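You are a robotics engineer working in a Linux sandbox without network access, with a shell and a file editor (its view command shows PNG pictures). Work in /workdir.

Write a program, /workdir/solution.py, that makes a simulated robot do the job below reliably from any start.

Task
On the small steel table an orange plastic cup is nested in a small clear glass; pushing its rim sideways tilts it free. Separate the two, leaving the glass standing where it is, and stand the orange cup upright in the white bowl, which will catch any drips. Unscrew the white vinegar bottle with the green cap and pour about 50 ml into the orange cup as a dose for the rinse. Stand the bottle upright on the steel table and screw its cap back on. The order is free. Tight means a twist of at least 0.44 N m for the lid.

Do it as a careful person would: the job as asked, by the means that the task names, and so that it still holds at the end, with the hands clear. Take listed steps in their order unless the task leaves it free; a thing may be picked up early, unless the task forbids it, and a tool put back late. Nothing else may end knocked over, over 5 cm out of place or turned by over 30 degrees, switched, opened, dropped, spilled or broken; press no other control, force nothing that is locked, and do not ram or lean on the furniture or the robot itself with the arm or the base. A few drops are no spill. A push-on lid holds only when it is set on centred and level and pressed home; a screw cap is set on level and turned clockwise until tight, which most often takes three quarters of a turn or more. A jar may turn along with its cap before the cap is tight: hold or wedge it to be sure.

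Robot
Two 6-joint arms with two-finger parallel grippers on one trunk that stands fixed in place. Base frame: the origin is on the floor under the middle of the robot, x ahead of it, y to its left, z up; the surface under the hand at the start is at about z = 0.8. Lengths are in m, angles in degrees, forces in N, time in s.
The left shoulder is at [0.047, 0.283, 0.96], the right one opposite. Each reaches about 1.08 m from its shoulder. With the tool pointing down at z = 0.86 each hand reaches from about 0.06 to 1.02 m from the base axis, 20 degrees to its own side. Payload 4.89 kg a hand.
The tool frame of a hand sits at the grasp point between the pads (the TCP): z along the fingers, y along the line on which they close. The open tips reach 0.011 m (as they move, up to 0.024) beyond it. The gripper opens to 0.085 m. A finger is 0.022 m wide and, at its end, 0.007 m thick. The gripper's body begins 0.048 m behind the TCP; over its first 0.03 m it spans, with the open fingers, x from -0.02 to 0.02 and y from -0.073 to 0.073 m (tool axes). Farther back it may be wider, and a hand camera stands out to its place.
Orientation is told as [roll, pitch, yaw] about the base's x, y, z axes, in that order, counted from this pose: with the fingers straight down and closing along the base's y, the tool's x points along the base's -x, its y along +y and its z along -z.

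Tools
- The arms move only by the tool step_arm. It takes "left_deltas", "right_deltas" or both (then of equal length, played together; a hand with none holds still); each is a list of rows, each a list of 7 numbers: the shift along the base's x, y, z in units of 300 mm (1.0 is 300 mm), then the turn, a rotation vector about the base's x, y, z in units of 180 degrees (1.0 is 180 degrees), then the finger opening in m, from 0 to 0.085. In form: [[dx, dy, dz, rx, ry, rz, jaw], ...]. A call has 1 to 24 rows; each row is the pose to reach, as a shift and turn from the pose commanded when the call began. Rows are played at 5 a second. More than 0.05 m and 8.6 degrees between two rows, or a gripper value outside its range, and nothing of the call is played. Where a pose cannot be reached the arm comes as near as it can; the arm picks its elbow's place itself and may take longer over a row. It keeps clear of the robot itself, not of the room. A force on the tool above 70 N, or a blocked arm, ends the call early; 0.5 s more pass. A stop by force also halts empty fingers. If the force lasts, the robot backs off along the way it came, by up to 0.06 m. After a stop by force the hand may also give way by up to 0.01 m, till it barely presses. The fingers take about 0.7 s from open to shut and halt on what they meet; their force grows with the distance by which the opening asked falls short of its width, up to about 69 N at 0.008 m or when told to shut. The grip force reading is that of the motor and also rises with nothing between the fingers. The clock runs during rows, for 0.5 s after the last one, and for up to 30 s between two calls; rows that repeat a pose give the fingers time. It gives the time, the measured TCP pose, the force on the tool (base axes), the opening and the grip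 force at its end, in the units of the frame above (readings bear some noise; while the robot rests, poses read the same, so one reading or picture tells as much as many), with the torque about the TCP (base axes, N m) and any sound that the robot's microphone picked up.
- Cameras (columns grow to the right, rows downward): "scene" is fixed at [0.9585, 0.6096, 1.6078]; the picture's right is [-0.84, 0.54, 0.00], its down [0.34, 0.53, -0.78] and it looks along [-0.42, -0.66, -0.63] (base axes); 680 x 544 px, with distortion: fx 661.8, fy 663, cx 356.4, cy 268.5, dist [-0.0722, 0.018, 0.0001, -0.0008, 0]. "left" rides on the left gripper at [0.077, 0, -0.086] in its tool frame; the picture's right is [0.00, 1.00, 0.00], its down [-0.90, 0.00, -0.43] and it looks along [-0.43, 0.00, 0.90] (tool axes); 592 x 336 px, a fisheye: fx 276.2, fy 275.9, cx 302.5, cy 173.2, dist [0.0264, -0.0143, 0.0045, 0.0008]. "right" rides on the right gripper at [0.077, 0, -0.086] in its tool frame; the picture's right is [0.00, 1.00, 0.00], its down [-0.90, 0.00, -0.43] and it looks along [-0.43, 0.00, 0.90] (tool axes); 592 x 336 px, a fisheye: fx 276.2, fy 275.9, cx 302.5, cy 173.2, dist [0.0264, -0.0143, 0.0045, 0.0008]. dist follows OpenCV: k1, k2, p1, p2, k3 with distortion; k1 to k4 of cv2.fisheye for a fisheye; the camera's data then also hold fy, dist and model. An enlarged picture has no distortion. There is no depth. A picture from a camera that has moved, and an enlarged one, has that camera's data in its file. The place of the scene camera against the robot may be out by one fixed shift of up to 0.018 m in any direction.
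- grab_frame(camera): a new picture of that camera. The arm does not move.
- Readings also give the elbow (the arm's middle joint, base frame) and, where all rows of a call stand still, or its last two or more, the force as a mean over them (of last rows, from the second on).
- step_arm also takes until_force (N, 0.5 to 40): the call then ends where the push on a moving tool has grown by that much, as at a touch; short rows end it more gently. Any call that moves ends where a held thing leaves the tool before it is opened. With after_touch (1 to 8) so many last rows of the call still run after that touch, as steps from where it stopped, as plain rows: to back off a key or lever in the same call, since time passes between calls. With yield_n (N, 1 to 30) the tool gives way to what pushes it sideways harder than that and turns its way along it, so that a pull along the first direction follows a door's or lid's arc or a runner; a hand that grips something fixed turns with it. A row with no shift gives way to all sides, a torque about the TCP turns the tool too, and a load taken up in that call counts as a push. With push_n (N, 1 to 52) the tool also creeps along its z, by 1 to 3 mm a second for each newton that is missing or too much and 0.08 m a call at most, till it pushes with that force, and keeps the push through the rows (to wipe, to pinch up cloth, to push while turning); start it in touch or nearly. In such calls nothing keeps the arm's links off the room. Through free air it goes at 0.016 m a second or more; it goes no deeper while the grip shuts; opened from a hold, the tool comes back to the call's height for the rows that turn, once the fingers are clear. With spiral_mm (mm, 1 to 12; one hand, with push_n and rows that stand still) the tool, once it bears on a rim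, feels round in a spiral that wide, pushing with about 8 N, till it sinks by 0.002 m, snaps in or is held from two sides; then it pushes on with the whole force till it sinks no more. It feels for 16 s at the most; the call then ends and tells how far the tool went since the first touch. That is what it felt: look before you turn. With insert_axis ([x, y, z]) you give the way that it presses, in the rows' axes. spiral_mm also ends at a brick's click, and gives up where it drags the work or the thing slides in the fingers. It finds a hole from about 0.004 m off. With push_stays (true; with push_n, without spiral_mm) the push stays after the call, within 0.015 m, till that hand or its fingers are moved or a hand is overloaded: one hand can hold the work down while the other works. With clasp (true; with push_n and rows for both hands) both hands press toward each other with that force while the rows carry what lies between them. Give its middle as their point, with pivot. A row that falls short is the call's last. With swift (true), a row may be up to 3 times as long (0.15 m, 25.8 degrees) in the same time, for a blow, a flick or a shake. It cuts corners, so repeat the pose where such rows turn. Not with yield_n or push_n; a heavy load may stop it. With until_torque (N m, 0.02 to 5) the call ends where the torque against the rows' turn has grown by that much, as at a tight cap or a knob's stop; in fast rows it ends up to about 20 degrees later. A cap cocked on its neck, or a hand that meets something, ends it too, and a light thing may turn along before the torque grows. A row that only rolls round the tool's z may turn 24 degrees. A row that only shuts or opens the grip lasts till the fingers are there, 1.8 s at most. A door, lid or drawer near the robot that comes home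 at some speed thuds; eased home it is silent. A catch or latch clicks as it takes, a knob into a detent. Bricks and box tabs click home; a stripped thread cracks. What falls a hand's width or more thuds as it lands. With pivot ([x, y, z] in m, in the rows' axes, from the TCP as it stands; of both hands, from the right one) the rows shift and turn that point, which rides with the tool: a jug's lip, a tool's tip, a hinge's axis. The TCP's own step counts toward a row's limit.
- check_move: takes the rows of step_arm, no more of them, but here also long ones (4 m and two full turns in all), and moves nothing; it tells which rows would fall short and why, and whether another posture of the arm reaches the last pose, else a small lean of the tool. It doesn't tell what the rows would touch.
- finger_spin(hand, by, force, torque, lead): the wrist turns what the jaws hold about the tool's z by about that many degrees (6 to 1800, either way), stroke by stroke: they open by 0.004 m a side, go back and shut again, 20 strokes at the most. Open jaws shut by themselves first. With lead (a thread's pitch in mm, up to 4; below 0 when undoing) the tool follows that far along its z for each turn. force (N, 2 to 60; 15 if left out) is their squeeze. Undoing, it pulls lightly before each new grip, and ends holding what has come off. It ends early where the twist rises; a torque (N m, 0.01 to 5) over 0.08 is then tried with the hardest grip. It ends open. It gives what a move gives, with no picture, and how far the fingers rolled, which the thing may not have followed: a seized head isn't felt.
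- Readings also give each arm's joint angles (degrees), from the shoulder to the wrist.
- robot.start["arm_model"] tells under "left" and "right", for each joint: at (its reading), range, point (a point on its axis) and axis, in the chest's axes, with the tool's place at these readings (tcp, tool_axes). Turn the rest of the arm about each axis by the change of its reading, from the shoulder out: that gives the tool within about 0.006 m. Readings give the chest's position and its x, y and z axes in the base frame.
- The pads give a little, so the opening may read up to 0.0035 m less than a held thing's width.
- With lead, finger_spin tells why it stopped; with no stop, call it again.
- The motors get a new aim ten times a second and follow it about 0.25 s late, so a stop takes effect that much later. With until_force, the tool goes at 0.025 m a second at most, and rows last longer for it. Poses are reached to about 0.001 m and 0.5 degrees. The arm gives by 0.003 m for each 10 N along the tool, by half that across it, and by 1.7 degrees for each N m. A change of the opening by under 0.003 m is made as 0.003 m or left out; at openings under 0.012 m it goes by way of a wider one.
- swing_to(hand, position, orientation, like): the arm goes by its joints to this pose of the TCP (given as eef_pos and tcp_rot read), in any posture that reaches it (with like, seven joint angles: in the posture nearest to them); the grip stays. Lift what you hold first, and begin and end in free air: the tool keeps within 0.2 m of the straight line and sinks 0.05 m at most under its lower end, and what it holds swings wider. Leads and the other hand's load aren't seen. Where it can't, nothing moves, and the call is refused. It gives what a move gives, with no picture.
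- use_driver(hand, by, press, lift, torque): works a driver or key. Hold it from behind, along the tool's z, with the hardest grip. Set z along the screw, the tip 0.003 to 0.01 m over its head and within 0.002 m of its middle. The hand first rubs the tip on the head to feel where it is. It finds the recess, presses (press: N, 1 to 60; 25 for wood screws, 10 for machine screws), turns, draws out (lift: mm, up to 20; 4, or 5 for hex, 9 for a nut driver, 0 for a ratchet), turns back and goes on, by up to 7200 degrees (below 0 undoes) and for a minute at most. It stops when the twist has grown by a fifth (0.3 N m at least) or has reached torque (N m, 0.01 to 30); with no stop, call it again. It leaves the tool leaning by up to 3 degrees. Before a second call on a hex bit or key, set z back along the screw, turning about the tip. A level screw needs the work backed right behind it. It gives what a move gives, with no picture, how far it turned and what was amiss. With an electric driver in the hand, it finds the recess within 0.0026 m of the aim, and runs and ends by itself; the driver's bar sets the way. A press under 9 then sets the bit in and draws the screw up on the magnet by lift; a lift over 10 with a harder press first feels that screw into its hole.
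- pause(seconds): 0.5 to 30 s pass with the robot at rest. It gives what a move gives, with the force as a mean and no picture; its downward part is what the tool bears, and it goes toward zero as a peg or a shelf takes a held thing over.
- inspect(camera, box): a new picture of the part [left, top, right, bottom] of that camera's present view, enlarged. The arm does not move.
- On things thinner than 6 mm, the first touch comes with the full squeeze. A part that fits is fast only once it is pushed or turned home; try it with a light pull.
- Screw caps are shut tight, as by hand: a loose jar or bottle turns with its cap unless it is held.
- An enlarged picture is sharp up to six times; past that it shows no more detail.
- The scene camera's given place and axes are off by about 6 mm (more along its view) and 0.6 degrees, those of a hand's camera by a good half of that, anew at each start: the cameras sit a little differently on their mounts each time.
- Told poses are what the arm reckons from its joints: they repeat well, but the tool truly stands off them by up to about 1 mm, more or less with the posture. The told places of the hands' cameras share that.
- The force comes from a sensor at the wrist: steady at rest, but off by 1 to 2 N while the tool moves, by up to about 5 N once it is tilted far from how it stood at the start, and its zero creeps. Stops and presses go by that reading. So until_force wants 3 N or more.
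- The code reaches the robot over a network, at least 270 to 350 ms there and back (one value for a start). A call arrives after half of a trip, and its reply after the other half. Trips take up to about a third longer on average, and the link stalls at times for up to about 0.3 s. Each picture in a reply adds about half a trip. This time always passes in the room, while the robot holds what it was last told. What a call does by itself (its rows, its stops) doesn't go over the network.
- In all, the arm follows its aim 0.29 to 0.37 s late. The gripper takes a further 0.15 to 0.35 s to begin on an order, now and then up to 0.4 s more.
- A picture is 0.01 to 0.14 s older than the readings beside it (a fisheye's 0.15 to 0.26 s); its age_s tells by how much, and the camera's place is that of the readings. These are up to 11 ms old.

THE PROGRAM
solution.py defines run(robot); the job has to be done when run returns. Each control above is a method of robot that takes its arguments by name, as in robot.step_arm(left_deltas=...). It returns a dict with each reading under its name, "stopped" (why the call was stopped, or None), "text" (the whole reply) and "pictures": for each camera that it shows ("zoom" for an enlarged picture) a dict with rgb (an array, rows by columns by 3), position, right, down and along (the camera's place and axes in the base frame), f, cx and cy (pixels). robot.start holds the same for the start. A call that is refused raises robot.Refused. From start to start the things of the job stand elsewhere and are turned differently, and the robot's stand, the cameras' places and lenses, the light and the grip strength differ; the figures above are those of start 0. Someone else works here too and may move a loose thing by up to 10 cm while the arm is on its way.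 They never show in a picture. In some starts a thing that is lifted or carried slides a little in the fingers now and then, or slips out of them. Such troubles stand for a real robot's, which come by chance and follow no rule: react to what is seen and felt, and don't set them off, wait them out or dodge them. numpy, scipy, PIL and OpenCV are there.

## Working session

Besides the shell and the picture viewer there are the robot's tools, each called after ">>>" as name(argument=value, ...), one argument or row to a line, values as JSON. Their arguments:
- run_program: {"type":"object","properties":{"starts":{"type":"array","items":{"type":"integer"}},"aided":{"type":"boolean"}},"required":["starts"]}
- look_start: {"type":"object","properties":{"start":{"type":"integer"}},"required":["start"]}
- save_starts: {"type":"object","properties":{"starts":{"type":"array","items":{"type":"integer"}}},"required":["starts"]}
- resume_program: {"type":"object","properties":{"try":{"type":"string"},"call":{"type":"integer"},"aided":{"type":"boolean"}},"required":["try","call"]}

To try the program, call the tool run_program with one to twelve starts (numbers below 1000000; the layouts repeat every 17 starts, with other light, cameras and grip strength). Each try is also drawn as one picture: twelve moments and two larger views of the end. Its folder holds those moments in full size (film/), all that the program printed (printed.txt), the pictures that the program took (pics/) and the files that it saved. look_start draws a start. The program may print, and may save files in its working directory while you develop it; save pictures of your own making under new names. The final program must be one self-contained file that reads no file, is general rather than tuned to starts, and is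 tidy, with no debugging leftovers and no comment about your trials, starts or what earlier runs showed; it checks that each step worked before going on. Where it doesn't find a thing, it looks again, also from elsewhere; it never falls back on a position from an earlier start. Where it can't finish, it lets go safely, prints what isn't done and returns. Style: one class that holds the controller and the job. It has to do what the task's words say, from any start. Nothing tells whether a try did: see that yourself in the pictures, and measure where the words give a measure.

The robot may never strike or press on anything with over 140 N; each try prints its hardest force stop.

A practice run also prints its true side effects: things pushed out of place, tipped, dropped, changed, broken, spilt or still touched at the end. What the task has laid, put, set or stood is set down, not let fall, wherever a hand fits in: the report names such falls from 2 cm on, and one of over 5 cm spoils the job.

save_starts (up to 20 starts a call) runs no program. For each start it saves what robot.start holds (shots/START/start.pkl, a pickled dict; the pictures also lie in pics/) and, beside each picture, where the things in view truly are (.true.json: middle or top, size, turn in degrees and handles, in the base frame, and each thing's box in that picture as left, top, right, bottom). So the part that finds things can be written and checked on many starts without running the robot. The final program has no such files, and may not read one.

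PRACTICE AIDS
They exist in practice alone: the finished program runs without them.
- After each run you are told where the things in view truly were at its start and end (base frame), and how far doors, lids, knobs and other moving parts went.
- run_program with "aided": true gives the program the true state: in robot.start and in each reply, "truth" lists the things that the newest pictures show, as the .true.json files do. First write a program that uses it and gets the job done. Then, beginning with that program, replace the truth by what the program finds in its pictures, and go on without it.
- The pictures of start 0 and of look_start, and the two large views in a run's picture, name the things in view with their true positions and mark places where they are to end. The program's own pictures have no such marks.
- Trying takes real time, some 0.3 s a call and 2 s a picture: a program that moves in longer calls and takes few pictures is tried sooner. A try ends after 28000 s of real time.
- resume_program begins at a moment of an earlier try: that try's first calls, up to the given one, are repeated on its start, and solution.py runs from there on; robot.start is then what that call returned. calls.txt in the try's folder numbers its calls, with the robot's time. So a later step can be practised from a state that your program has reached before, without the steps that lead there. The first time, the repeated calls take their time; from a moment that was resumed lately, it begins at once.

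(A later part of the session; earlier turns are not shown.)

```bash
cd /workdir && cat dev/p0_head.py dev/p1_vision.py dev/p9_log.py
```

```text
"""Dose about 50 ml of vinegar into the orange cup, which is stood in the white bowl, and cap the bottle again.

Lengths are in m and angles in degrees, in the robot's base frame. A pose is a pair (position, rotation matrix).
"""
import itertools
from collections import Counter

import cv2
import numpy as np
from scipy.optimize import least_squares
from scipy.spatial.transform import Rotation

UP = np.array([0.0, 0.0, 1.0])
TOOL_DOWN = np.diag([-1.0, 1.0, -1.0])
MIRROR = np.diag([1.0, -1.0, 1.0])
HANDS = ('left', 'right')
OTHER = dict(left='right', right='left')
HOLDER, HELPER = HANDS                # the hand for the bottle, and the one for its cap
OPEN = 0.085
ABOVE_FINGERS = [106, 0, 486, 240]    # this part of a hand camera's view, enlarged, is better exposed than the whole

STAND_CUP = 'stand the orange cup in the bowl'
POUR = 'pour the dose'
CLOSE_BOTTLE = 'stand the bottle up and screw its cap tight'

TABLE_Z = 0.8
TABLE_HALF = np.array([0.34, 0.19])

# Round things are stacks of rings: (height over the thing's reference point, radius).
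CUP = ((0.0, 0.0313), (-0.070, 0.0235))                            # from the middle of the rim
CAP = ((0.011, 0.0178), (0.0098, 0.018), (-0.011, 0.018))          # from the middle of the cap
COLLAR = ((0.0008, 0.0179), (-0.0008, 0.0179))                     # the green ring that stays on the neck
CAP_ON_BOTTLE = CAP + ((-0.0152, 0.0179),)
CUP_HEIGHT = 0.070
CUP_RADIUS = 0.0305
NESTED_RIM_Z = TABLE_Z + 0.078
STOOD_RIM_Z = TABLE_Z + 0.074
CUP_RIM_Z = dict(glass=NESTED_RIM_Z, bowl=STOOD_RIM_Z, table=TABLE_Z + CUP_HEIGHT)   # by what the cup stands in or on
BOWL_RIM = (TABLE_Z + 0.053, 0.063)                                # height and radius
GLASS_RIM = (TABLE_Z + 0.050, 0.033)
MUG_RIM = (TABLE_Z + 0.075, 0.0355)
CAP_Z = TABLE_Z + 0.200
SEATED_CAP_Z = TABLE_Z + 0.204
LAID_CAP_Z = TABLE_Z + 0.011
GRIP_HEIGHT = 0.110
COLLAR_HEIGHT = 0.185
MOUTH_HEIGHT = 0.208
MOUTH_RADIUS = 0.014


def unit(v):
    return v / np.linalg.norm(v)


def heading(azimuth):
    a = np.radians(azimuth)
    return np.array([np.cos(a), np.sin(a), 0.0])


def turn(axis, angle):
    return Rotation.from_rotvec(unit(np.asarray(axis, float)) * np.radians(angle)).as_matrix()


def at_height(p, z):
    return np.array([p[0], p[1], z])


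def apart(a, b):
    """Distance of two places, seen from above."""
    return float(np.hypot(a[0] - b[0], a[1] - b[1]))


# ---------------------------------------------------------------- pictures

def project(view, points):
    """Pixels of base-frame points in a picture; points behind the camera land far outside it."""
    x, y, z = np.moveaxis((points - view['position']) @ view['axes'], -1, 0)
    k = view.get('dist')
    if view.get('model') == 'fisheye':
        r = np.maximum(np.hypot(x, y), 1e-9)
        a = np.minimum(np.arctan2(r, z), 1.5)
        scale = a * (1 + k[0] * a ** 2 + k[1] * a ** 4 + k[2] * a ** 6 + k[3] * a ** 8) / r
        u, v = x * scale, y * scale
    else:
        u, v = x / np.maximum(z, 1e-6), y / np.maximum(z, 1e-6)
        if view.get('model') == 'radial':
            r2 = np.minimum(u * u + v * v, 2.0)
            scale = 1 + k[0] * r2 + k[1] * r2 ** 2 + k[4] * r2 ** 3
            u, v = (u * scale + 2 * k[2] * u * v + k[3] * (r2 + 2 * u * u),
                    v * scale + k[2] * (r2 + 2 * v * v) + 2 * k[3] * u * v)
    return np.stack([view['cx'] + view['f'] * u, view['cy'] + view.get('fy', view['f']) * v], -1)


def sight_line(view, pixel):
    """Unit direction in which a pixel looks."""
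    lens = np.array([[view['f'], 0, view['cx']], [0, view.get('fy', view['f']), view['cy']], [0, 0, 1]])
    spot = np.array([[pixel]], float)
    if view.get('model') == 'fisheye':
        flat = cv2.fisheye.undistortPoints(spot, lens, np.asarray(view['dist'], float))
    else:
        flat = cv2.undistortPoints(spot, lens, np.asarray(view.get('dist', np.zeros(5)), float))
    return unit(view['axes'] @ np.append(flat[0, 0], 1.0))


def onto_level(view, point, z):
    """Where the line from the camera through a point meets the height z."""
    way = point - view['position']
    return view['position'] + way * (z - view['position'][2]) / way[2]


def corrected(view, error):
    """The picture with its camera's told place and axes put right by (shift, turn) in the camera's axes."""
    position, axes = view['told']
    return dict(view, position=position + axes @ error[:3], axes=axes @ Rotation.from_rotvec(error[3:]).as_matrix())


def resample(view, image, points):
    """Values of an image at a grid of base-frame points, and which of them lie in the picture."""
    uv = np.clip(project(view, points), -1e4, 1e4).astype(np.float32)
    rows, columns = image.shape[:2]
    inside = (uv[..., 0] > 1) & (uv[..., 0] < columns - 2) & (uv[..., 1] > 1) & (uv[..., 1] < rows - 2)
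    return cv2.remap(image, uv[..., 0], uv[..., 1], cv2.INTER_LINEAR, borderMode=cv2.BORDER_REPLICATE), inside


def level_grid(centre, half, step, z):
    x, y = (c + np.arange(-round(h / step), round(h / step) + 1) * step for c, h in zip(centre[:2], half))
    return np.stack([*np.meshgrid(x, y, indexing='ij'), np.full((len(x), len(y)), z)], -1)


def colour_mask(view, colour):
    smooth = cv2.GaussianBlur(view['rgb'], (0, 0), 0.7 if 'model' in view else 1.2)
    hue, saturation, value = cv2.split(cv2.cvtColor(smooth, cv2.COLOR_RGB2HSV))
    if colour == 'orange':
        mask = ((hue < 14) | (hue > 175)) & (saturation > 140) | (hue < 27) & (saturation > 150)
        return (mask & (value > 35)).astype(np.uint8)
    return ((hue > 28) & (hue < 54) & (saturation > 80) & (value > 24)).astype(np.uint8)


def blobs(view, colour, least=25, thinnest=1):
    """Outlines of the patches of one colour, as arrays of pixels."""
    brush = cv2.getStructuringElement(cv2.MORPH_ELLIPSE, (thinnest, thinnest))
    mask = cv2.morphologyEx(colour_mask(view, colour), cv2.MORPH_OPEN, brush)
    outlines, _ = cv2.findContours(mask, cv2.RETR_EXTERNAL, cv2.CHAIN_APPROX_NONE)
    return [outline[:, 0] for outline in outlines if cv2.contourArea(outline) >= least]


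def ring_points(rings, centre, axis=UP, count=48):
    first = unit(np.cross(axis, [0.6, 0.8, 0.0] if abs(axis[2]) > 0.5 else UP))
    angles = np.linspace(0, 2 * np.pi, count, endpoint=False)[:, None]
    circle = np.cos(angles) * first + np.sin(angles) * np.cross(axis, first)
    return np.concatenate([centre + height * axis + radius * circle for height, radius in rings])


def fit_outline(view, outline, rings, centre, axis=UP, hinge=None):
    """Fit the silhouette of a round thing to the outline of a patch.

    The thing's place is free, and so is its turn about hinge if that is given. Returns its reference point,
    its axis and the share of its silhouette that the outline bears out.
    """
    rows, columns = view['rgb'].shape[:2]
    hull = cv2.convexHull(outline)
    outline = outline[::max(1, len(outline) // 400)]
    edge = np.array([p for p in outline.astype(float)
                     if cv2.pointPolygonTest(hull, (p[0], p[1]), True) < 2.5
                     and 1 < p[0] < columns - 2 and 1 < p[1] < rows - 2])
    if len(edge) < 12:
        return centre, axis, 0.0
    angles = np.linspace(0, 2 * np.pi, 120, endpoint=False)
    normals = np.stack([np.cos(angles), np.sin(angles)])
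    reach = edge @ normals + 0.5
    pixel = np.linalg.norm(centre - view['position']) / view['f']

    def placed(x):
        return centre + x[:3] * 0.01, axis if hinge is None else turn(hinge, x[3] * 10) @ axis

    def gaps(x):
        return reach - (project(view, ring_points(rings, *placed(x))) @ normals).max(0)

    def misfit(x):
        return np.append(gaps(x).max(1), x * 0.002 / pixel * 0.05)

    x = np.zeros(3 if hinge is None else 4)
    fine = max(0.0003 / pixel, 0.6)
    for scale in (8 * fine, 3 * fine, fine):
        x = least_squares(misfit, x, loss='cauchy', f_scale=scale, diff_step=None, max_nfev=25).x
    borne = (np.abs(gaps(x).max(0)) < 2 * fine).mean()
    return (*placed(x), float(borne))


def collar_middle(view, outline):
    """Middle of the collar, seen from the side: the lines of sight to its two ends tell where and how far it is."""
    a, b = (sight_line(view, (end, outline[np.abs(outline[:, 0] - end) <= 3, 1].mean()))
            for end in (outline[:, 0].min() - 0.5, outline[:, 0].max() + 0.5))
    return view['position'] + unit(a + b) * 2 * COLLAR[0][1] / np.linalg.norm(a - b)


def find_coloured(view, colour, rings, z, accept):
    """The best upright match of a coloured round thing whose reference point is at the height z, or None.

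    accept(place) tells where the thing may be. Gives its place, and its place as told by its size alone.
    """
    best = None
    middle = np.mean([height for height, _ in rings])
    girth = 2 * max(radius for _, radius in rings)
    for outline in blobs(view, colour):
        spot, size = cv2.minEnclosingCircle(outline)
        way = sight_line(view, spot)
        if way[2] > -0.1:
            continue
        guess = onto_level(view, view['position'] + way, z + middle) - middle * UP
        distance = np.linalg.norm(guess - view['position'])
        if not (0.5 < 2 * size * distance / view['f'] / girth < 2.4 and accept(guess)):
            continue
        free, _, borne = fit_outline(view, outline, rings, guess)
        place = onto_level(view, free + middle * UP, z + middle) - middle * UP
        off_size = np.linalg.norm(place - free) / distance
        score = borne - 2 * off_size
        if borne > 0.45 and off_size < 0.16 and accept(place) and (best is None or score > best['score']):
            best = dict(place=place, free=free, score=score, view=view)
    return best


def rim_scores(view, grid, radius, orange=True):
    """For each point of a level grid, how well the picture shows a round edge of that radius about it.

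    The edges of orange things count only with orange.
    """
    step = grid[1, 0, 0] - grid[0, 0, 0]
    per_step = step * view['f'] / np.linalg.norm(grid.mean((0, 1)) - view['position'])
    grey = cv2.cvtColor(view['rgb'], cv2.COLOR_RGB2GRAY).astype(np.float32)
    flat, inside = resample(view, cv2.GaussianBlur(grey, (0, 0), max(0.5, 0.5 * per_step)), grid)
    along_x, along_y = cv2.Scharr(flat, cv2.CV_32F, 0, 1) / 32, cv2.Scharr(flat, cv2.CV_32F, 1, 0) / 32
    weight = inside / (along_x ** 2 + along_y ** 2 + 3.0 ** 2)
    if not orange:
        weight *= cv2.dilate(resample(view, colour_mask(view, 'orange'), grid)[0], np.ones((7, 7))) == 0
    span = int(radius / step) + 4
    x, y = np.mgrid[-span:span + 1, -span:span + 1] * step
    band = np.exp(-0.5 * ((np.hypot(x, y) - radius) / max(0.7 * step, 0.001)) ** 2)
    band /= band.sum()
    twice = 2 * np.arctan2(y, x)
    parts = (((along_x ** 2 - along_y ** 2) * weight, np.cos(twice)), (2 * along_x * along_y * weight, np.sin(twice)))
    return sum(cv2.filter2D(field.astype(np.float32), -1, (band * wave).astype(np.float32),
                            borderType=cv2.BORDER_CONSTANT) for field, wave in parts)


def mouth_scores(view, grid, radius):
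    """For each point of a level grid, how far it looks like the middle of the cup's mouth: orange, with none beyond."""
    step = grid[1, 0, 0] - grid[0, 0, 0]
    flat, inside = resample(view, colour_mask(view, 'orange').astype(np.float32), grid)
    span = int((radius + 0.012) / step)
    x, y = np.mgrid[-span:span + 1, -span:span + 1] * step

    def share(part):
        return cv2.filter2D(flat * inside, -1, (part / part.sum()).astype(np.float32), borderType=cv2.BORDER_CONSTANT)

    within = share(np.hypot(x, y) < radius - 0.003)
    away = unit((peak(within, grid)[0] - view['position'])[:2])
    beyond = (np.abs(np.hypot(x, y) - radius - 0.007) < 0.005) & (x * away[0] + y * away[1] > 0.4 * radius)
    return within - share(beyond)


def peak(scores, grid):
    index = np.unravel_index(np.argmax(scores), scores.shape)
    return grid[index].copy(), float(scores[index])


def find_table(views):
    """Middle of the steel top: the rectangle of its size that is colourless inside and coloured or dark outside."""
    step = 0.005
    grid = level_grid((0.6, 0.0), (0.65, 0.6), step, TABLE_Z)
    steel = 0.0
    for view in views:
        rgb, inside = resample(view, view['rgb'].astype(np.float32), grid)
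        top, low = rgb.max(-1), rgb.min(-1)
        steel = steel + inside * np.where(top > 50, np.clip((0.2 - (top - low) / (top + 1)) / 0.08, -1, 1), -0.3)
    beyond = np.abs(level_grid((0, 0), TABLE_HALF + 0.04, step, 0)[..., :2]) - TABLE_HALF
    outside = beyond.max(-1)
    kernel = np.where(outside > 0, -1.0, np.where(outside > -0.04, 1.0, 0.2))
    scores = cv2.filter2D(steel.astype(np.float32), -1, kernel.astype(np.float32), borderType=cv2.BORDER_CONSTANT)
    return peak(scores, grid)[0]



# ---- dev logging
import time as _time, traceback as _tb
np.set_printoptions(precision=4, suppress=True, linewidth=220)
_N = dict(bottle='cleaning vinegar bottle', cup='dosing cup', bowl='breakfast bowl', mug='breakfast cup', cap='lid', glass='small glass')
_T0=_time.time()
RESUME = None
class Logged(VinegarDose):
    def __init__(s, robot):
        s.truth = {}; s.n = 0; s.depth = 0; s.upd(robot.start); super().__init__(robot)
    def upd(s, r):
        for t in r.get('truth', []):
            if t['name'] == 'lid' and t['centre'][0] > 0.8 and abs(t['centre'][2] - 1.11) < 0.03: continue
            old = s.truth.get(t['name'])
            short = {v: k for k, v in _N.items()}.get(t['name'])
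            if old is not None and short and 'centre' in t:
                busy = getattr(s, 'busy', {}).get(short, -1)
                if busy < old['n'] - 1 and (np.linalg.norm(np.subtract(old['centre'], t['centre'])) > 0.004 or abs(old['tilt'] - t['tilt']) > 5):
                    s.say('!! moved', short, old['centre'], t['centre'], 'tilt', t['tilt'], 'since call', old['n'])
            s.truth[t['name']] = t; t['n'] = s.n
    def say(s, *a): print(f"[{s.n} {getattr(s,'now',{}).get('time',0):.0f} r{_time.time()-_T0:.0f}]" + ' ' * s.depth, *a, flush=True)
    def call(s, control, **k):
        r = super().call(control, **k); s.n += 1
        s.busy = dict(getattr(s, 'busy', {}), **{n: s.n for n in list(s.held) + (['cap'] if 'bottle' in s.held and s.cap == 'on' else [])}); s.upd(r)
        if r.get('stopped') or r.get('heard'): s.say('  stop:' if not r.get('heard') and 'left the tool' not in str(r.get('stopped')) else '!! stop:', str(r.get('stopped'))[:100], '| heard:', r.get('heard'))
        if control in ('finger_spin', 'check_move') or 'spiral_mm' in k: s.say('  ', control, {a: b for a, b in r.items() if not a.startswith(('left', 'right', 'chest')) and a not in ('text', 'truth', 'pictures', 'stopped')}, r[HELPER + '_eef_pos'], r[HELPER + '_width'], s.truth.get('lid', {}).get('centre'), '| rolled', r.get('fingers rolled'))
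        return r
    def tr(s, name):
        t = s.truth.get(_N[name])
        return None if t is None or t['n'] < s.n - 1 else t
    def sight(s, view, name, within=None):
        f = super().sight(view, name, within)
        if s.n:
            t = s.truth.get(_N[name])
            s.say('  see', name, view['camera'], within, 'none' if f is None else f"{f['place']} sc {f['score']:.2f} dz {1000*(f['free'][2]-f['place'][2]):.1f}" + ('' if t is None else f" err {np.round((f['place']-t['centre'])[:2]*1000,1)}"))
        return f
    def picture(s, *a, **k):
        s.last = super().picture(*a, **k); return s.last
    def dump(s, tag, **k):
        import pickle
        v = dict(s.last); v['rgb'] = cv2.imencode('.png', v['rgb'])[1]
        pickle.dump(dict(view=v, truth={n: s.truth.get(m) for n, m in _N.items()}, n=s.n, now={a: b for a, b in s.now.items() if a not in ('pictures', 'truth')}, error=dict(s.error), place=dict(s.place), **k), open(f'd{s.n:03d}_{tag}.pkl', 'wb'))
    def next_step(s):
        import pickle
        state = {k: v for k, v in s.__dict__.items() if k not in ('robot', 'now', 'last')}
        pickle.dump(state, open(f's{s.n:03d}.pkl', 'wb')); return super().next_step()
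    def seen_in_hand(s, hand, name, mark):
        r = super().seen_in_hand(hand, name, mark); s.dump(name, pose=s.pose(hand), held=s.held[name], seen=r); return r
    def slide(s, hand, name):
        r = super().slide(hand, name); o, a = s.held[name]; p, R = s.pose(hand); t = s.tr(name)
        c = p + R @ (o + dict(cup=-0.035, bottle=0.104, cap=0)[name] * a)
        s.say('  hold', name, r if r is None else np.round(r * 1000, 1), f'w {s.width(hand):.4f}', np.round(o * 1000, 1), np.round(a, 3), f'tilt {np.degrees(np.arccos(min(1,(R@a)[2]))):.1f}',
              '' if t is None else f"err {np.round((c-t['centre'])*1000,1)} true tilt {t['tilt']} true in tool {np.round((t['centre']-p)@R*1000,1)}")
        if t is not None:
            now = (t['centre'] - p) @ R; was = s.__dict__.setdefault('was', {}).get(name)
            if was is not None and was[0] == s.takes and np.linalg.norm(now - was[1]) > 0.0022: s.say('!! slid', name, np.round((now - was[1]) * 1000, 1), 'tilt', t['tilt'])
            s.was[name] = s.takes, now
        return r
    def take(s, *a, **k):
        s.takes = getattr(s, 'takes', 0) + 1; return super().take(*a, **k)
    def recover(s):
        s.say('!! recover'); super().recover(); s.picture('scene'); s.dump('recover')
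        s.say('!! after', {k: (s.truth.get(m, {}).get('centre'), s.truth.get(m, {}).get('tilt'), s.truth.get(m, {}).get('n')) for k, m in _N.items() if k in ('cup', 'cap', 'bottle')})
    def fit_camera(s, camera, sightings, known=None):
        r = super().fit_camera(camera, sightings, known); s.say('  camera', camera, np.round(s.error[camera] * 1000, 1), f'miss {r*1000:.2f}'); return r
    def glass_stayed(s, lift):
        r = super().glass_stayed(lift); s.say('  glass stayed' if r else '!! glass came', lift); return r
    def glance(s, *names):
        b = dict(s.place); super().glance(*names)
        for n in names:
            if n in b and b[n] is not s.place[n]: s.say('!! glance moved', n, b[n], s.place[n])
    def plan_cup(s):
        s.say('  table', s.table, s.truth.get('ware table', {}).get('top')); return super().plan_cup()
    def gauge(s):
        r = super().gauge(); s.dump('gauge', tilt=s.tilt, ml=s.poured); s.say(f"  t {s.now['time']:.1f} tilt {s.tilt:.1f} ml {s.poured:.1f} fz {s.now[HOLDER+'_contact_force'][2]} mean {s.now.get(HOLDER+'_mean force')} true tilt {s.truth[_N['bottle']]['tilt']}")
def _wrap(name):
    def f(s, *a, **k):
        s.say(name, *[x for x in a if isinstance(x, str)]); s.depth += 1
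        try: return getattr(super(Logged, s), name)(*a, **k)
        except Exception as e: s.say('!! raised', repr(e)[:160]); raise
        finally: s.depth -= 1
    f.__name__ = name; setattr(Logged, name, f)
for _n in 'get_bearings calibrate locate survey stand_cup reach_cup take_cup take_bottle unscrew bring_bottle pour return_bottle seat_cap line_up_cap tighten let_go free_cup calibrate_scene flip_wrist lay_cap fetch_cap move_bottle'.split():
    if hasattr(VinegarDose, _n): _wrap(_n)
def run(robot):
    if RESUME:
        import pickle
        job = Logged.__new__(Logged); job.__dict__.update(pickle.load(open(RESUME, 'rb'))); job.robot = robot; job.now = robot.start
    else: job = Logged(robot)
    try: job.work()
    except Exception as e: print('CRASH', repr(e), [(f.name, f.lineno) for f in _tb.extract_tb(e.__traceback__) if f.name != 'f'])
    print(' ' * 1900 + '|')
    print('END', job.to_do, f'poured {job.poured:.1f} t {job.now["time"]:.0f} calls {job.n} cpu {_time.process_time():.0f}')
```

```bash
cd /workdir && grep -n 'hold bottle\|slid\|tilt' runs/021_start110/printed.txt | head -60
```

```text
38:[37 73 r162]    hold cup [-0. -0.  0.] w 0.0605 [-0.4 -0.3 -1.7] [ 0.002  0.002 -1.   ] tilt 0.0 err [ 0.2 -0.7  0. ] true tilt 0 true in tool [ 0.2  0.  33.3]
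41:[42 82 r185]    hold cup [ 2.5 -0.  -1.4] w 0.0605 [-0.4 -0.3 -1.7] [ 0.002  0.002 -1.   ] tilt 0.0 err [ 0.3 -0.9  0.2] true tilt 0 true in tool [ 0.4  0.1 33.5]
45:[46 87 r202]    hold cup [-1.7 -0.   0.6] w 0.0605 [ 2.1 -0.3 -3.1] [ 0.002  0.002 -1.   ] tilt 0.2 err [-1.2  1.5  1.4] true tilt 0 true in tool [ 0.1  0.  33.3]
47:[49 94 r220]    hold cup [ 2.1 -0.  -1. ] w 0.0605 [ 0.5 -0.3 -2.4] [ 0.002  0.002 -1.   ] tilt 0.1 err [-0.2  0.1  0.6] true tilt 0 true in tool [ 0.2 -0.2 33.2]
60:[70 161 r375]    hold cap [ 0. -0.  0.] w 0.0357 [ 0.1  0.  12. ] [-0.007 -0.003 -1.   ] tilt 0.1 err [-0.8  0.   0. ] true tilt 0 true in tool [ 0.9  0.  12. ]
63:[74 170 r406]    hold cap [-0.1 -0.   1.2] w 0.0357 [ 0.1  0.  12. ] [-0.007 -0.003 -1.   ] tilt 0.1 err [-0.7  0.6 -0.6] true tilt 0 true in tool [ 1.  -0.2 11.4]
68:[81 186 r454]     hold bottle [0. 0. 0.] w 0.0648 [-109.5   -2.2   11.4] [ 0.996  0.001 -0.092] tilt 0.2 err [ 1.2 -2.1  0.1] true tilt 0 true in tool [-6.1  0.2  1.4]
70:[84 189 r472]     hold bottle [-0.1  0.  -0.9] w 0.0639 [-109.5   -2.2   11.4] [ 0.996  0.001 -0.092] tilt 0.2 err [ 0.3 -2.1 -0.3] true tilt 1 true in tool [-5.8 -0.4  0.7]
71:[86 193 r483]     hold bottle [ 0.2 -0.  -0.3] w 0.0639 [-109.5   -2.2   12.3] [ 0.995  0.001 -0.102] tilt 0.4 err [ 0.6 -1.6 -0.2] true tilt 0 true in tool [-5.9 -0.7  0.8]
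73:[91 205 r517]    hold bottle [-0.1  0.  -0.5] w 0.0639 [-109.3   -2.2   12.5] [ 0.995  0.001 -0.104] tilt 44.0 err [ 0.6 -1.9 -2.3] true tilt 44 true in tool [-5.6  0.5  0.2]
74:[93 208 r525]    t 207.9 tilt 50.0 ml 0.0 fz -2.5 mean None true tilt 50
75:[94 208 r530]    hold bottle [-0.2  0.   0.3] w 0.0639 [-109.3   -2.2   13. ] [ 0.994  0.001 -0.11 ] tilt 49.7 err [ 0.2 -1.4 -1.6] true tilt 50 true in tool [-6.  -0.4  0.4]
76:[96 210 r538]    t 210.3 tilt 53.0 ml 0.0 fz -1.8 mean None true tilt 53
77:[98 212 r546]    t 212.5 tilt 56.0 ml 0.0 fz -0.7 mean None true tilt 56
78:[100 215 r553]    t 214.6 tilt 58.9 ml 0.0 fz -2.0 mean None true tilt 59
79:[101 215 r557]    hold bottle [0.  0.  0.6] w 0.0639 [-109.3   -2.2   13. ] [ 0.994  0.001 -0.11 ] tilt 58.8 err [ 0.8 -1.4 -2.5] true tilt 59 true in tool [-6.1  0.7  0.6]
80:[103 217 r563]    t 217.2 tilt 61.7 ml 0.0 fz -1.6 mean None true tilt 62
81:[105 219 r569]    t 219.1 tilt 64.2 ml 0.0 fz -2.2 mean None true tilt 64
82:[107 221 r575]    t 220.9 tilt 66.6 ml 0.0 fz -1.8 mean None true tilt 67
83:[108 221 r578]    hold bottle [0.3 0.  1.3] w 0.0639 [-109.3   -2.2   13. ] [ 0.994  0.001 -0.11 ] tilt 66.5 err [ 0.1 -0.6 -2.7] true tilt 67 true in tool [-5.4  0.3  0.4]
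84:[110 224 r585]    t 223.5 tilt 68.8 ml 0.0 fz -1.8 mean None true tilt 69
85:[112 226 r591]    t 225.5 tilt 70.8 ml 0.0 fz -1.8 mean None true tilt 71
86:[114 227 r597]    t 227.4 tilt 72.7 ml 0.0 fz -2.0 mean None true tilt 73
87:[115 227 r602]    hold bottle [-0.3 -0.  12.7] w 0.0639 [-109.3   -2.2   13. ] [ 0.994  0.001 -0.11 ] tilt 72.6 err [ 0.5 -1.  -2.5] true tilt 73 true in tool [-6.3  0.4  0.6]
88:[115 227 r602]  !! raised RuntimeError('the bottle has slid in the fingers')
89:pour: the bottle has slid in the fingers
94:[123 246 r652]    hold bottle [-0.2  0.   0.9] w 0.0639 [-109.3   -2.2   13. ] [ 0.994  0.001 -0.11 ] tilt 0.1 err [ 0.9 -1.8 -0.3] true tilt 1 true in tool [-5.7 -0.3  0.8]
95:[125 249 r664]    hold bottle [ 0.3 -0.  -1. ] w 0.0639 [-109.7   -2.2   12.2] [ 0.995  0.001 -0.101] tilt 0.4 err [ 0.2 -2.  -0.5] true tilt 0 true in tool [-5.9 -0.5  0.5]
99:[133 264 r700]     hold bottle [0. 0. 0.] w 0.0632 [-109.9   -2.9   10.4] [ 0.996  0.007 -0.087] tilt 0.0 err [-6.5 -8.3  0. ] true tilt 0 true in tool [-7.2  0.  -8.8]
101:[136 268 r714]     hold bottle [ 0.2  0.  -0. ] w 0.0632 [-109.9   -2.9   10.4] [ 0.996  0.007 -0.087] tilt 0.0 err [-6.6 -8.5  0.2] true tilt 0 true in tool [-7.4  0.1 -9. ]
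102:[138 271 r727]     hold bottle [-0.3 -0.   0.5] w 0.0632 [-109.7   -2.9   10.4] [ 0.996  0.007 -0.087] tilt 0.3 err [-5.  -9.1  0.1] true tilt 0 true in tool [-7.2 -0.2 -8.7]
104:[143 284 r760]    hold bottle [ 0.3  0.  -0. ] w 0.0632 [-110.1   -2.9   10. ] [ 0.997  0.007 -0.082] tilt 44.1 err [-6.4 -7.8 -4.4] true tilt 44 true in tool [-6.7 -0.1 -9.4]
105:[145 287 r772]    t 287.1 tilt 69.7 ml 0.0 fz -1.7 mean None true tilt 70
106:[146 287 r776]    hold bottle [-0.5  0.   0.9] w 0.0632 [-109.8   -2.9   10. ] [ 0.997  0.007 -0.082] tilt 69.9 err [-7.4 -6.1 -5.1] true tilt 70 true in tool [-6.8 -0.4 -9.2]
107:[148 290 r784]    t 289.6 tilt 71.7 ml 0.0 fz -2.9 mean None true tilt 72
108:[150 292 r790]    t 291.5 tilt 73.5 ml 0.0 fz -1.6 mean None true tilt 74
109:[152 293 r797]    t 293.4 tilt 75.2 ml 0.0 fz -2.0 mean None true tilt 75
110:[153 293 r802]    hold bottle [-0.5  0.  10.8] w 0.0632 [-109.8   -2.9   10. ] [ 0.997  0.007 -0.082] tilt 75.3 err [-7.4 -6.2 -5.7] true tilt 75 true in tool [-7.2  0.2 -9.4]
111:[153 293 r802]  !! raised RuntimeError('the bottle has slid in the fingers')
112:pour: the bottle has slid in the fingers
117:[161 312 r856]    hold bottle [-0.3 -0.  -0.4] w 0.0632 [-109.8   -2.9   10. ] [ 0.997  0.007 -0.082] tilt 0.5 err [-5.2 -9.3 -0.4] true tilt 0 true in tool [-6.7 -0.1 -9. ]
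118:[163 315 r865]    hold bottle [0.3 0.  0.2] w 0.0632 [-110.    -2.9   10.4] [ 0.996  0.007 -0.086] tilt 0.1 err [-7.1 -8.2 -0.6] true tilt 0 true in tool [-6.7 -0.5 -9.3]
122:[171 330 r904]     hold bottle [0. 0. 0.] w 0.0632 [-109.8   -3.4    9.8] [ 0.996  0.006 -0.087] tilt 0.0 err [-5.5 -8.3  0. ] true tilt 0 true in tool [-7.1  0.  -8.8]
124:[174 334 r919]     hold bottle [-0.1 -0.   0.1] w 0.0632 [-109.8   -3.4    9.8] [ 0.996  0.006 -0.087] tilt 0.1 err [-5.4 -8.1 -0.2] true tilt 0 true in tool [-6.9  0.  -8.7]
125:[176 337 r932]     hold bottle [-0.1  0.  -0.3] w 0.0632 [-110.    -3.4    9.6] [ 0.996  0.006 -0.086] tilt 0.1 err [-4.3 -9.1 -0.2] true tilt 0 true in tool [-7.  -0.2 -8.9]
127:[181 349 r973]    hold bottle [0.6 0.  0.7] w 0.0632 [-110.    -3.4    9.9] [ 0.996  0.006 -0.089] tilt 43.9 err [-5.5 -7.2 -4.5] true tilt 44 true in tool [-6.4 -0.2 -9. ]
128:[183 353 r987]    t 353.1 tilt 72.2 ml 0.0 fz -2.3 mean None true tilt 72
129:[184 353 r992]    hold bottle [-1.   0.   8.7] w 0.0632 [-109.5   -3.4    9.1] [ 0.997  0.006 -0.08 ] tilt 72.3 err [-5.8 -5.6 -5.5] true tilt 72 true in tool [-6.8  0.1 -8.5]
130:[184 353 r992]  !! raised RuntimeError('the bottle has slid in the fingers')
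131:pour: the bottle has slid in the fingers
136:[192 372 r1043]    hold bottle [-0.2 -0.  -0.8] w 0.0632 [-109.5   -3.4    9.1] [ 0.997  0.006 -0.08 ] tilt 0.1 err [-4.1 -9.1 -0. ] true tilt 0 true in tool [-6.6  0.  -8.9]
137:[194 375 r1055]    hold bottle [-0.4 -0.   0.5] w 0.0632 [-109.6   -3.4   10. ] [ 0.996  0.006 -0.089] tilt 0.2 err [-5.9 -8.  -0.2] true tilt 0 true in tool [-6.7 -0.3 -9. ]
141:[202 390 r1090]     hold bottle [0. 0. 0.] w 0.0632 [-109.    -2.1   10. ] [ 0.996 -0.002 -0.085] tilt 0.0 err [-6.5 -8.3  0. ] true tilt 0 true in tool [-6.2 -0.2 -9.2]
143:[205 393 r1104]     hold bottle [0.1 0.  0.5] w 0.0632 [-109.    -2.1   10. ] [ 0.996 -0.002 -0.085] tilt 0.1 err [-6.3 -8.3  0.4] true tilt 0 true in tool [-6.6 -0.1 -9. ]
144:[207 397 r1116]     hold bottle [-0.1 -0.  -0.3] w 0.0632 [-109.    -2.1    9.5] [ 0.997 -0.002 -0.08 ] tilt 0.3 err [-4.6 -9.3 -0.4] true tilt 0 true in tool [-5.7  0.1 -9. ]
146:[212 409 r1152]    hold bottle [-0.1  0.   0.1] w 0.0632 [-109.    -2.1    9.8] [ 0.996 -0.002 -0.084] tilt 43.9 err [-5.3 -8.1 -3.8] true tilt 44 true in tool [-6.5  0.2 -9. ]
147:[214 413 r1165]    t 412.9 tilt 72.2 ml 0.0 fz -1.9 mean None true tilt 72
148:[215 413 r1169]    hold bottle [ 0.1 -0.  11.1] w 0.0632 [-109.1   -2.1    9.7] [ 0.997 -0.002 -0.082] tilt 72.3 err [-6.8 -5.1 -5.3] true tilt 72 true in tool [-5.6 -0.2 -8.6]
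149:[215 413 r1169]  !! raised RuntimeError('the bottle has slid in the fingers')
150:pour: the bottle has slid in the fingers
```

```bash
cd /workdir && sed -n 55,104p runs/021_start110/printed.txt | cut -c1-260; sed -n 120,135p runs/021_start110/calls.txt | cut -c1-260; ls runs/021_start110 | head -80
```

```text
[61 121 r277]    see bottle right 0.02 [ 0.4358 -0.0481  1.    ] sc 0.98 dz 1.4 err [ 0.8 -1.1]
[63 126 r284] unscrew
[65 127 r291]    see bottle right 0.02 [ 0.4365 -0.0503  1.    ] sc 0.98 dz 1.2 err [ 0.5 -2.3]
[68 158 r363]    stop: it has come off its thread and is still held | heard: None
[68 158 r363]     finger_spin {'time': 158.1, 'fingers rolled': -320.0, 'strokes': 3} [0.4342, -0.0489, 1.02] 0.0357 [0.435, -0.049, 1.009] | rolled -320.0
[70 161 r375]    hold cap [ 0. -0.  0.] w 0.0357 [ 0.1  0.  12. ] [-0.007 -0.003 -1.   ] tilt 0.1 err [-0.8  0.   0. ] true tilt 0 true in tool [ 0.9  0.  12. ]
[70 161 r375] lay_cap
[71 161 r379]    see cup scene None [ 0.579 -0.106  0.874] sc 0.77 dz 0.0 err [ 1. -1.]
[74 170 r406]    hold cap [-0.1 -0.   1.2] w 0.0357 [ 0.1  0.  12. ] [-0.007 -0.003 -1.   ] tilt 0.1 err [-0.7  0.6 -0.6] true tilt 0 true in tool [ 1.  -0.2 11.4]
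[76 175 r421]    stop: stopped in row 9 (right hand): the force on the tool changed by as much as was asked; the commanded  | heard: None
[79 180 r435]    see cap right 0.02 [ 0.3805 -0.1622  0.811 ] sc 0.61 dz -1.4 err [ 0.5 -2.2]
[79 180 r435] pour
[79 180 r435]  bring_bottle
[81 186 r454]     hold bottle [0. 0. 0.] w 0.0648 [-109.5   -2.2   11.4] [ 0.996  0.001 -0.092] tilt 0.2 err [ 1.2 -2.1  0.1] true tilt 0 true in tool [-6.1  0.2  1.4]
[82 186 r458]     see cup scene None [ 0.579 -0.106  0.874] sc 0.86 dz 0.0 err [ 1. -1.]
[84 189 r472]     hold bottle [-0.1  0.  -0.9] w 0.0639 [-109.5   -2.2   11.4] [ 0.996  0.001 -0.092] tilt 0.2 err [ 0.3 -2.1 -0.3] true tilt 1 true in tool [-5.8 -0.4  0.7]
[86 193 r483]     hold bottle [ 0.2 -0.  -0.3] w 0.0639 [-109.5   -2.2   12.3] [ 0.995  0.001 -0.102] tilt 0.4 err [ 0.6 -1.6 -0.2] true tilt 0 true in tool [-5.9 -0.7  0.8]
[89 201 r505]     see cup right 0.015 [ 0.5784 -0.1067  0.874 ] sc 0.67 dz 0.0 err [ 0.4 -1.7]
[91 205 r517]    hold bottle [-0.1  0.  -0.5] w 0.0639 [-109.3   -2.2   12.5] [ 0.995  0.001 -0.104] tilt 44.0 err [ 0.6 -1.9 -2.3] true tilt 44 true in tool [-5.6  0.5  0.2]
[93 208 r525]    t 207.9 tilt 50.0 ml 0.0 fz -2.5 mean None true tilt 50
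[94 208 r530]    hold bottle [-0.2  0.   0.3] w 0.0639 [-109.3   -2.2   13. ] [ 0.994  0.001 -0.11 ] tilt 49.7 err [ 0.2 -1.4 -1.6] true tilt 50 true in tool [-6.  -0.4  0.4]
[96 210 r538]    t 210.3 tilt 53.0 ml 0.0 fz -1.8 mean None true tilt 53
[98 212 r546]    t 212.5 tilt 56.0 ml 0.0 fz -0.7 mean None true tilt 56
[100 215 r553]    t 214.6 tilt 58.9 ml 0.0 fz -2.0 mean None true tilt 59
[101 215 r557]    hold bottle [0.  0.  0.6] w 0.0639 [-109.3   -2.2   13. ] [ 0.994  0.001 -0.11 ] tilt 58.8 err [ 0.8 -1.4 -2.5] true tilt 59 true in tool [-6.1  0.7  0.6]
[103 217 r563]    t 217.2 tilt 61.7 ml 0.0 fz -1.6 mean None true tilt 62
[105 219 r569]    t 219.1 tilt 64.2 ml 0.0 fz -2.2 mean None true tilt 64
[107 221 r575]    t 220.9 tilt 66.6 ml 0.0 fz -1.8 mean None true tilt 67
[108 221 r578]    hold bottle [0.3 0.  1.3] w 0.0639 [-109.3   -2.2   13. ] [ 0.994  0.001 -0.11 ] tilt 66.5 err [ 0.1 -0.6 -2.7] true tilt 67 true in tool [-5.4  0.3  0.4]
[110 224 r585]    t 223.5 tilt 68.8 ml 0.0 fz -1.8 mean None true tilt 69
[112 226 r591]    t 225.5 tilt 70.8 ml 0.0 fz -1.8 mean None true tilt 71
[114 227 r597]    t 227.4 tilt 72.7 ml 0.0 fz -2.0 mean None true tilt 73
[115 227 r602]    hold bottle [-0.3 -0.  12.7] w 0.0639 [-109.3   -2.2   13. ] [ 0.994  0.001 -0.11 ] tilt 72.6 err [ 0.5 -1.  -2.5] true tilt 73 true in tool [-6.3  0.4  0.6]
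[115 227 r602]  !! raised RuntimeError('the bottle has slid in the fingers')
pour: the bottle has slid in the fingers
[115 227 r602] !! recover
[119 238 r629]   see cup scene None [ 0.579 -0.106  0.874] sc 0.88 dz 0.0 err [ 1. -1.]
[120 238 r633] !! after {'bottle': ([0.516, 0.001, 0.929], 1, 120), 'cup': ([0.578, -0.105, 0.839], 0, 120), 'cap': ([0.38, -0.16, 0.811], 0, 120)}
[120 238 r633] return_bottle
[123 246 r652]    hold bottle [-0.2  0.   0.9] w 0.0639 [-109.3   -2.2   13. ] [ 0.994  0.001 -0.11 ] tilt 0.1 err [ 0.9 -1.8 -0.3] true tilt 1 true in tool [-5.7 -0.3  0.8]
[125 249 r664]    hold bottle [ 0.3 -0.  -1. ] w 0.0639 [-109.7   -2.2   12.2] [ 0.995  0.001 -0.101] tilt 0.4 err [ 0.2 -2.  -0.5] true tilt 0 true in tool [-5.9 -0.5  0.5]
[127 254 r676]    stop: stopped in row 12 (left hand): the force on the tool changed by as much as was asked; the commanded  | heard: None
[132 264 r696] pour
[132 264 r696]  bring_bottle
[133 264 r700]     hold bottle [0. 0. 0.] w 0.0632 [-109.9   -2.9   10.4] [ 0.996  0.007 -0.087] tilt 0.0 err [-6.5 -8.3  0. ] true tilt 0 true in tool [-7.2  0.  -8.8]
[134 264 r704]     see cup scene None [ 0.579 -0.106  0.874] sc 0.86 dz 0.0 err [ 1. -1.]
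[136 268 r714]     hold bottle [ 0.2  0.  -0. ] w 0.0632 [-109.9   -2.9   10.4] [ 0.996  0.007 -0.087] tilt 0.0 err [-6.6 -8.5  0.2] true tilt 0 true in tool [-7.4  0.1 -9. ]
[138 271 r727]     hold bottle [-0.3 -0.   0.5] w 0.0632 [-109.7   -2.9   10.4] [ 0.996  0.007 -0.087] tilt 0.3 err [-5.  -9.1  0.1] true tilt 0 true in tool [-7.2 -0.2 -8.7]
[141 279 r748]     see cup right 0.015 [ 0.5784 -0.1067  0.874 ] sc 0.66 dz 0.0 err [ 0.4 -1.7]
[143 284 r760]    hold bottle [ 0.3  0.  -0. ] w 0.0632 [-110.1   -2.9   10. ] [ 0.997  0.007 -0.082] tilt 44.1 err [-6.4 -7.8 -4.4] true tilt 44 true in tool [-6.7 -0.1 -9.4]
120 238.7 s grab_frame
121 243.9 s step_arm
122 245.8 s step_arm
123 246.1 s inspect
124 248.9 s step_arm
125 249.3 s inspect
126 250.8 s step_arm
127 254.2 s step_arm
128 256.0 s step_arm
129 257.9 s step_arm
130 259.4 s step_arm
131 261.2 s step_arm
132 263.9 s step_arm
133 264.4 s inspect
134 265.0 s grab_frame
135 267.6 s step_arm
calls.txt
d037_cup.pkl
d042_cup.pkl
d046_cup.pkl
d049_cup.pkl
d070_cap.pkl
d074_cap.pkl
d081_bottle.pkl
d084_bottle.pkl
d086_bottle.pkl
d091_bottle.pkl
d093_gauge.pkl
d094_bottle.pkl
d096_gauge.pkl
d098_gauge.pkl
d100_gauge.pkl
d101_bottle.pkl
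d103_gauge.pkl
d105_gauge.pkl
d107_gauge.pkl
d108_bottle.pkl
d110_gauge.pkl
d112_gauge.pkl
d114_gauge.pkl
d115_bottle.pkl
d120_recover.pkl
d123_bottle.pkl
d125_bottle.pkl
d133_bottle.pkl
d136_bottle.pkl
d138_bottle.pkl
d143_bottle.pkl
d145_gauge.pkl
d146_bottle.pkl
d148_gauge.pkl
d150_gauge.pkl
d152_gauge.pkl
d153_bottle.pkl
d158_recover.pkl
d161_bottle.pkl
d163_bottle.pkl
d171_bottle.pkl
d174_bottle.pkl
d176_bottle.pkl
d181_bottle.pkl
d183_gauge.pkl
d184_bottle.pkl
d189_recover.pkl
d192_bottle.pkl
d194_bottle.pkl
d202_bottle.pkl
d205_bottle.pkl
d207_bottle.pkl
d212_bottle.pkl
d214_gauge.pkl
d215_bottle.pkl
d220_recover.pkl
d223_bottle.pkl
d225_bottle.pkl
d241_cap.pkl
d244_cap.pkl
d247_cap.pkl
d250_cap.pkl
film
film.png
pics
printed.txt
s000.pkl
s018.pkl
s042.pkl
s052.pkl
s063.pkl
s070.pkl
s079.pkl
s120.pkl
s132.pkl
s158.pkl
s170.pkl
s189.pkl
s201.pkl
```

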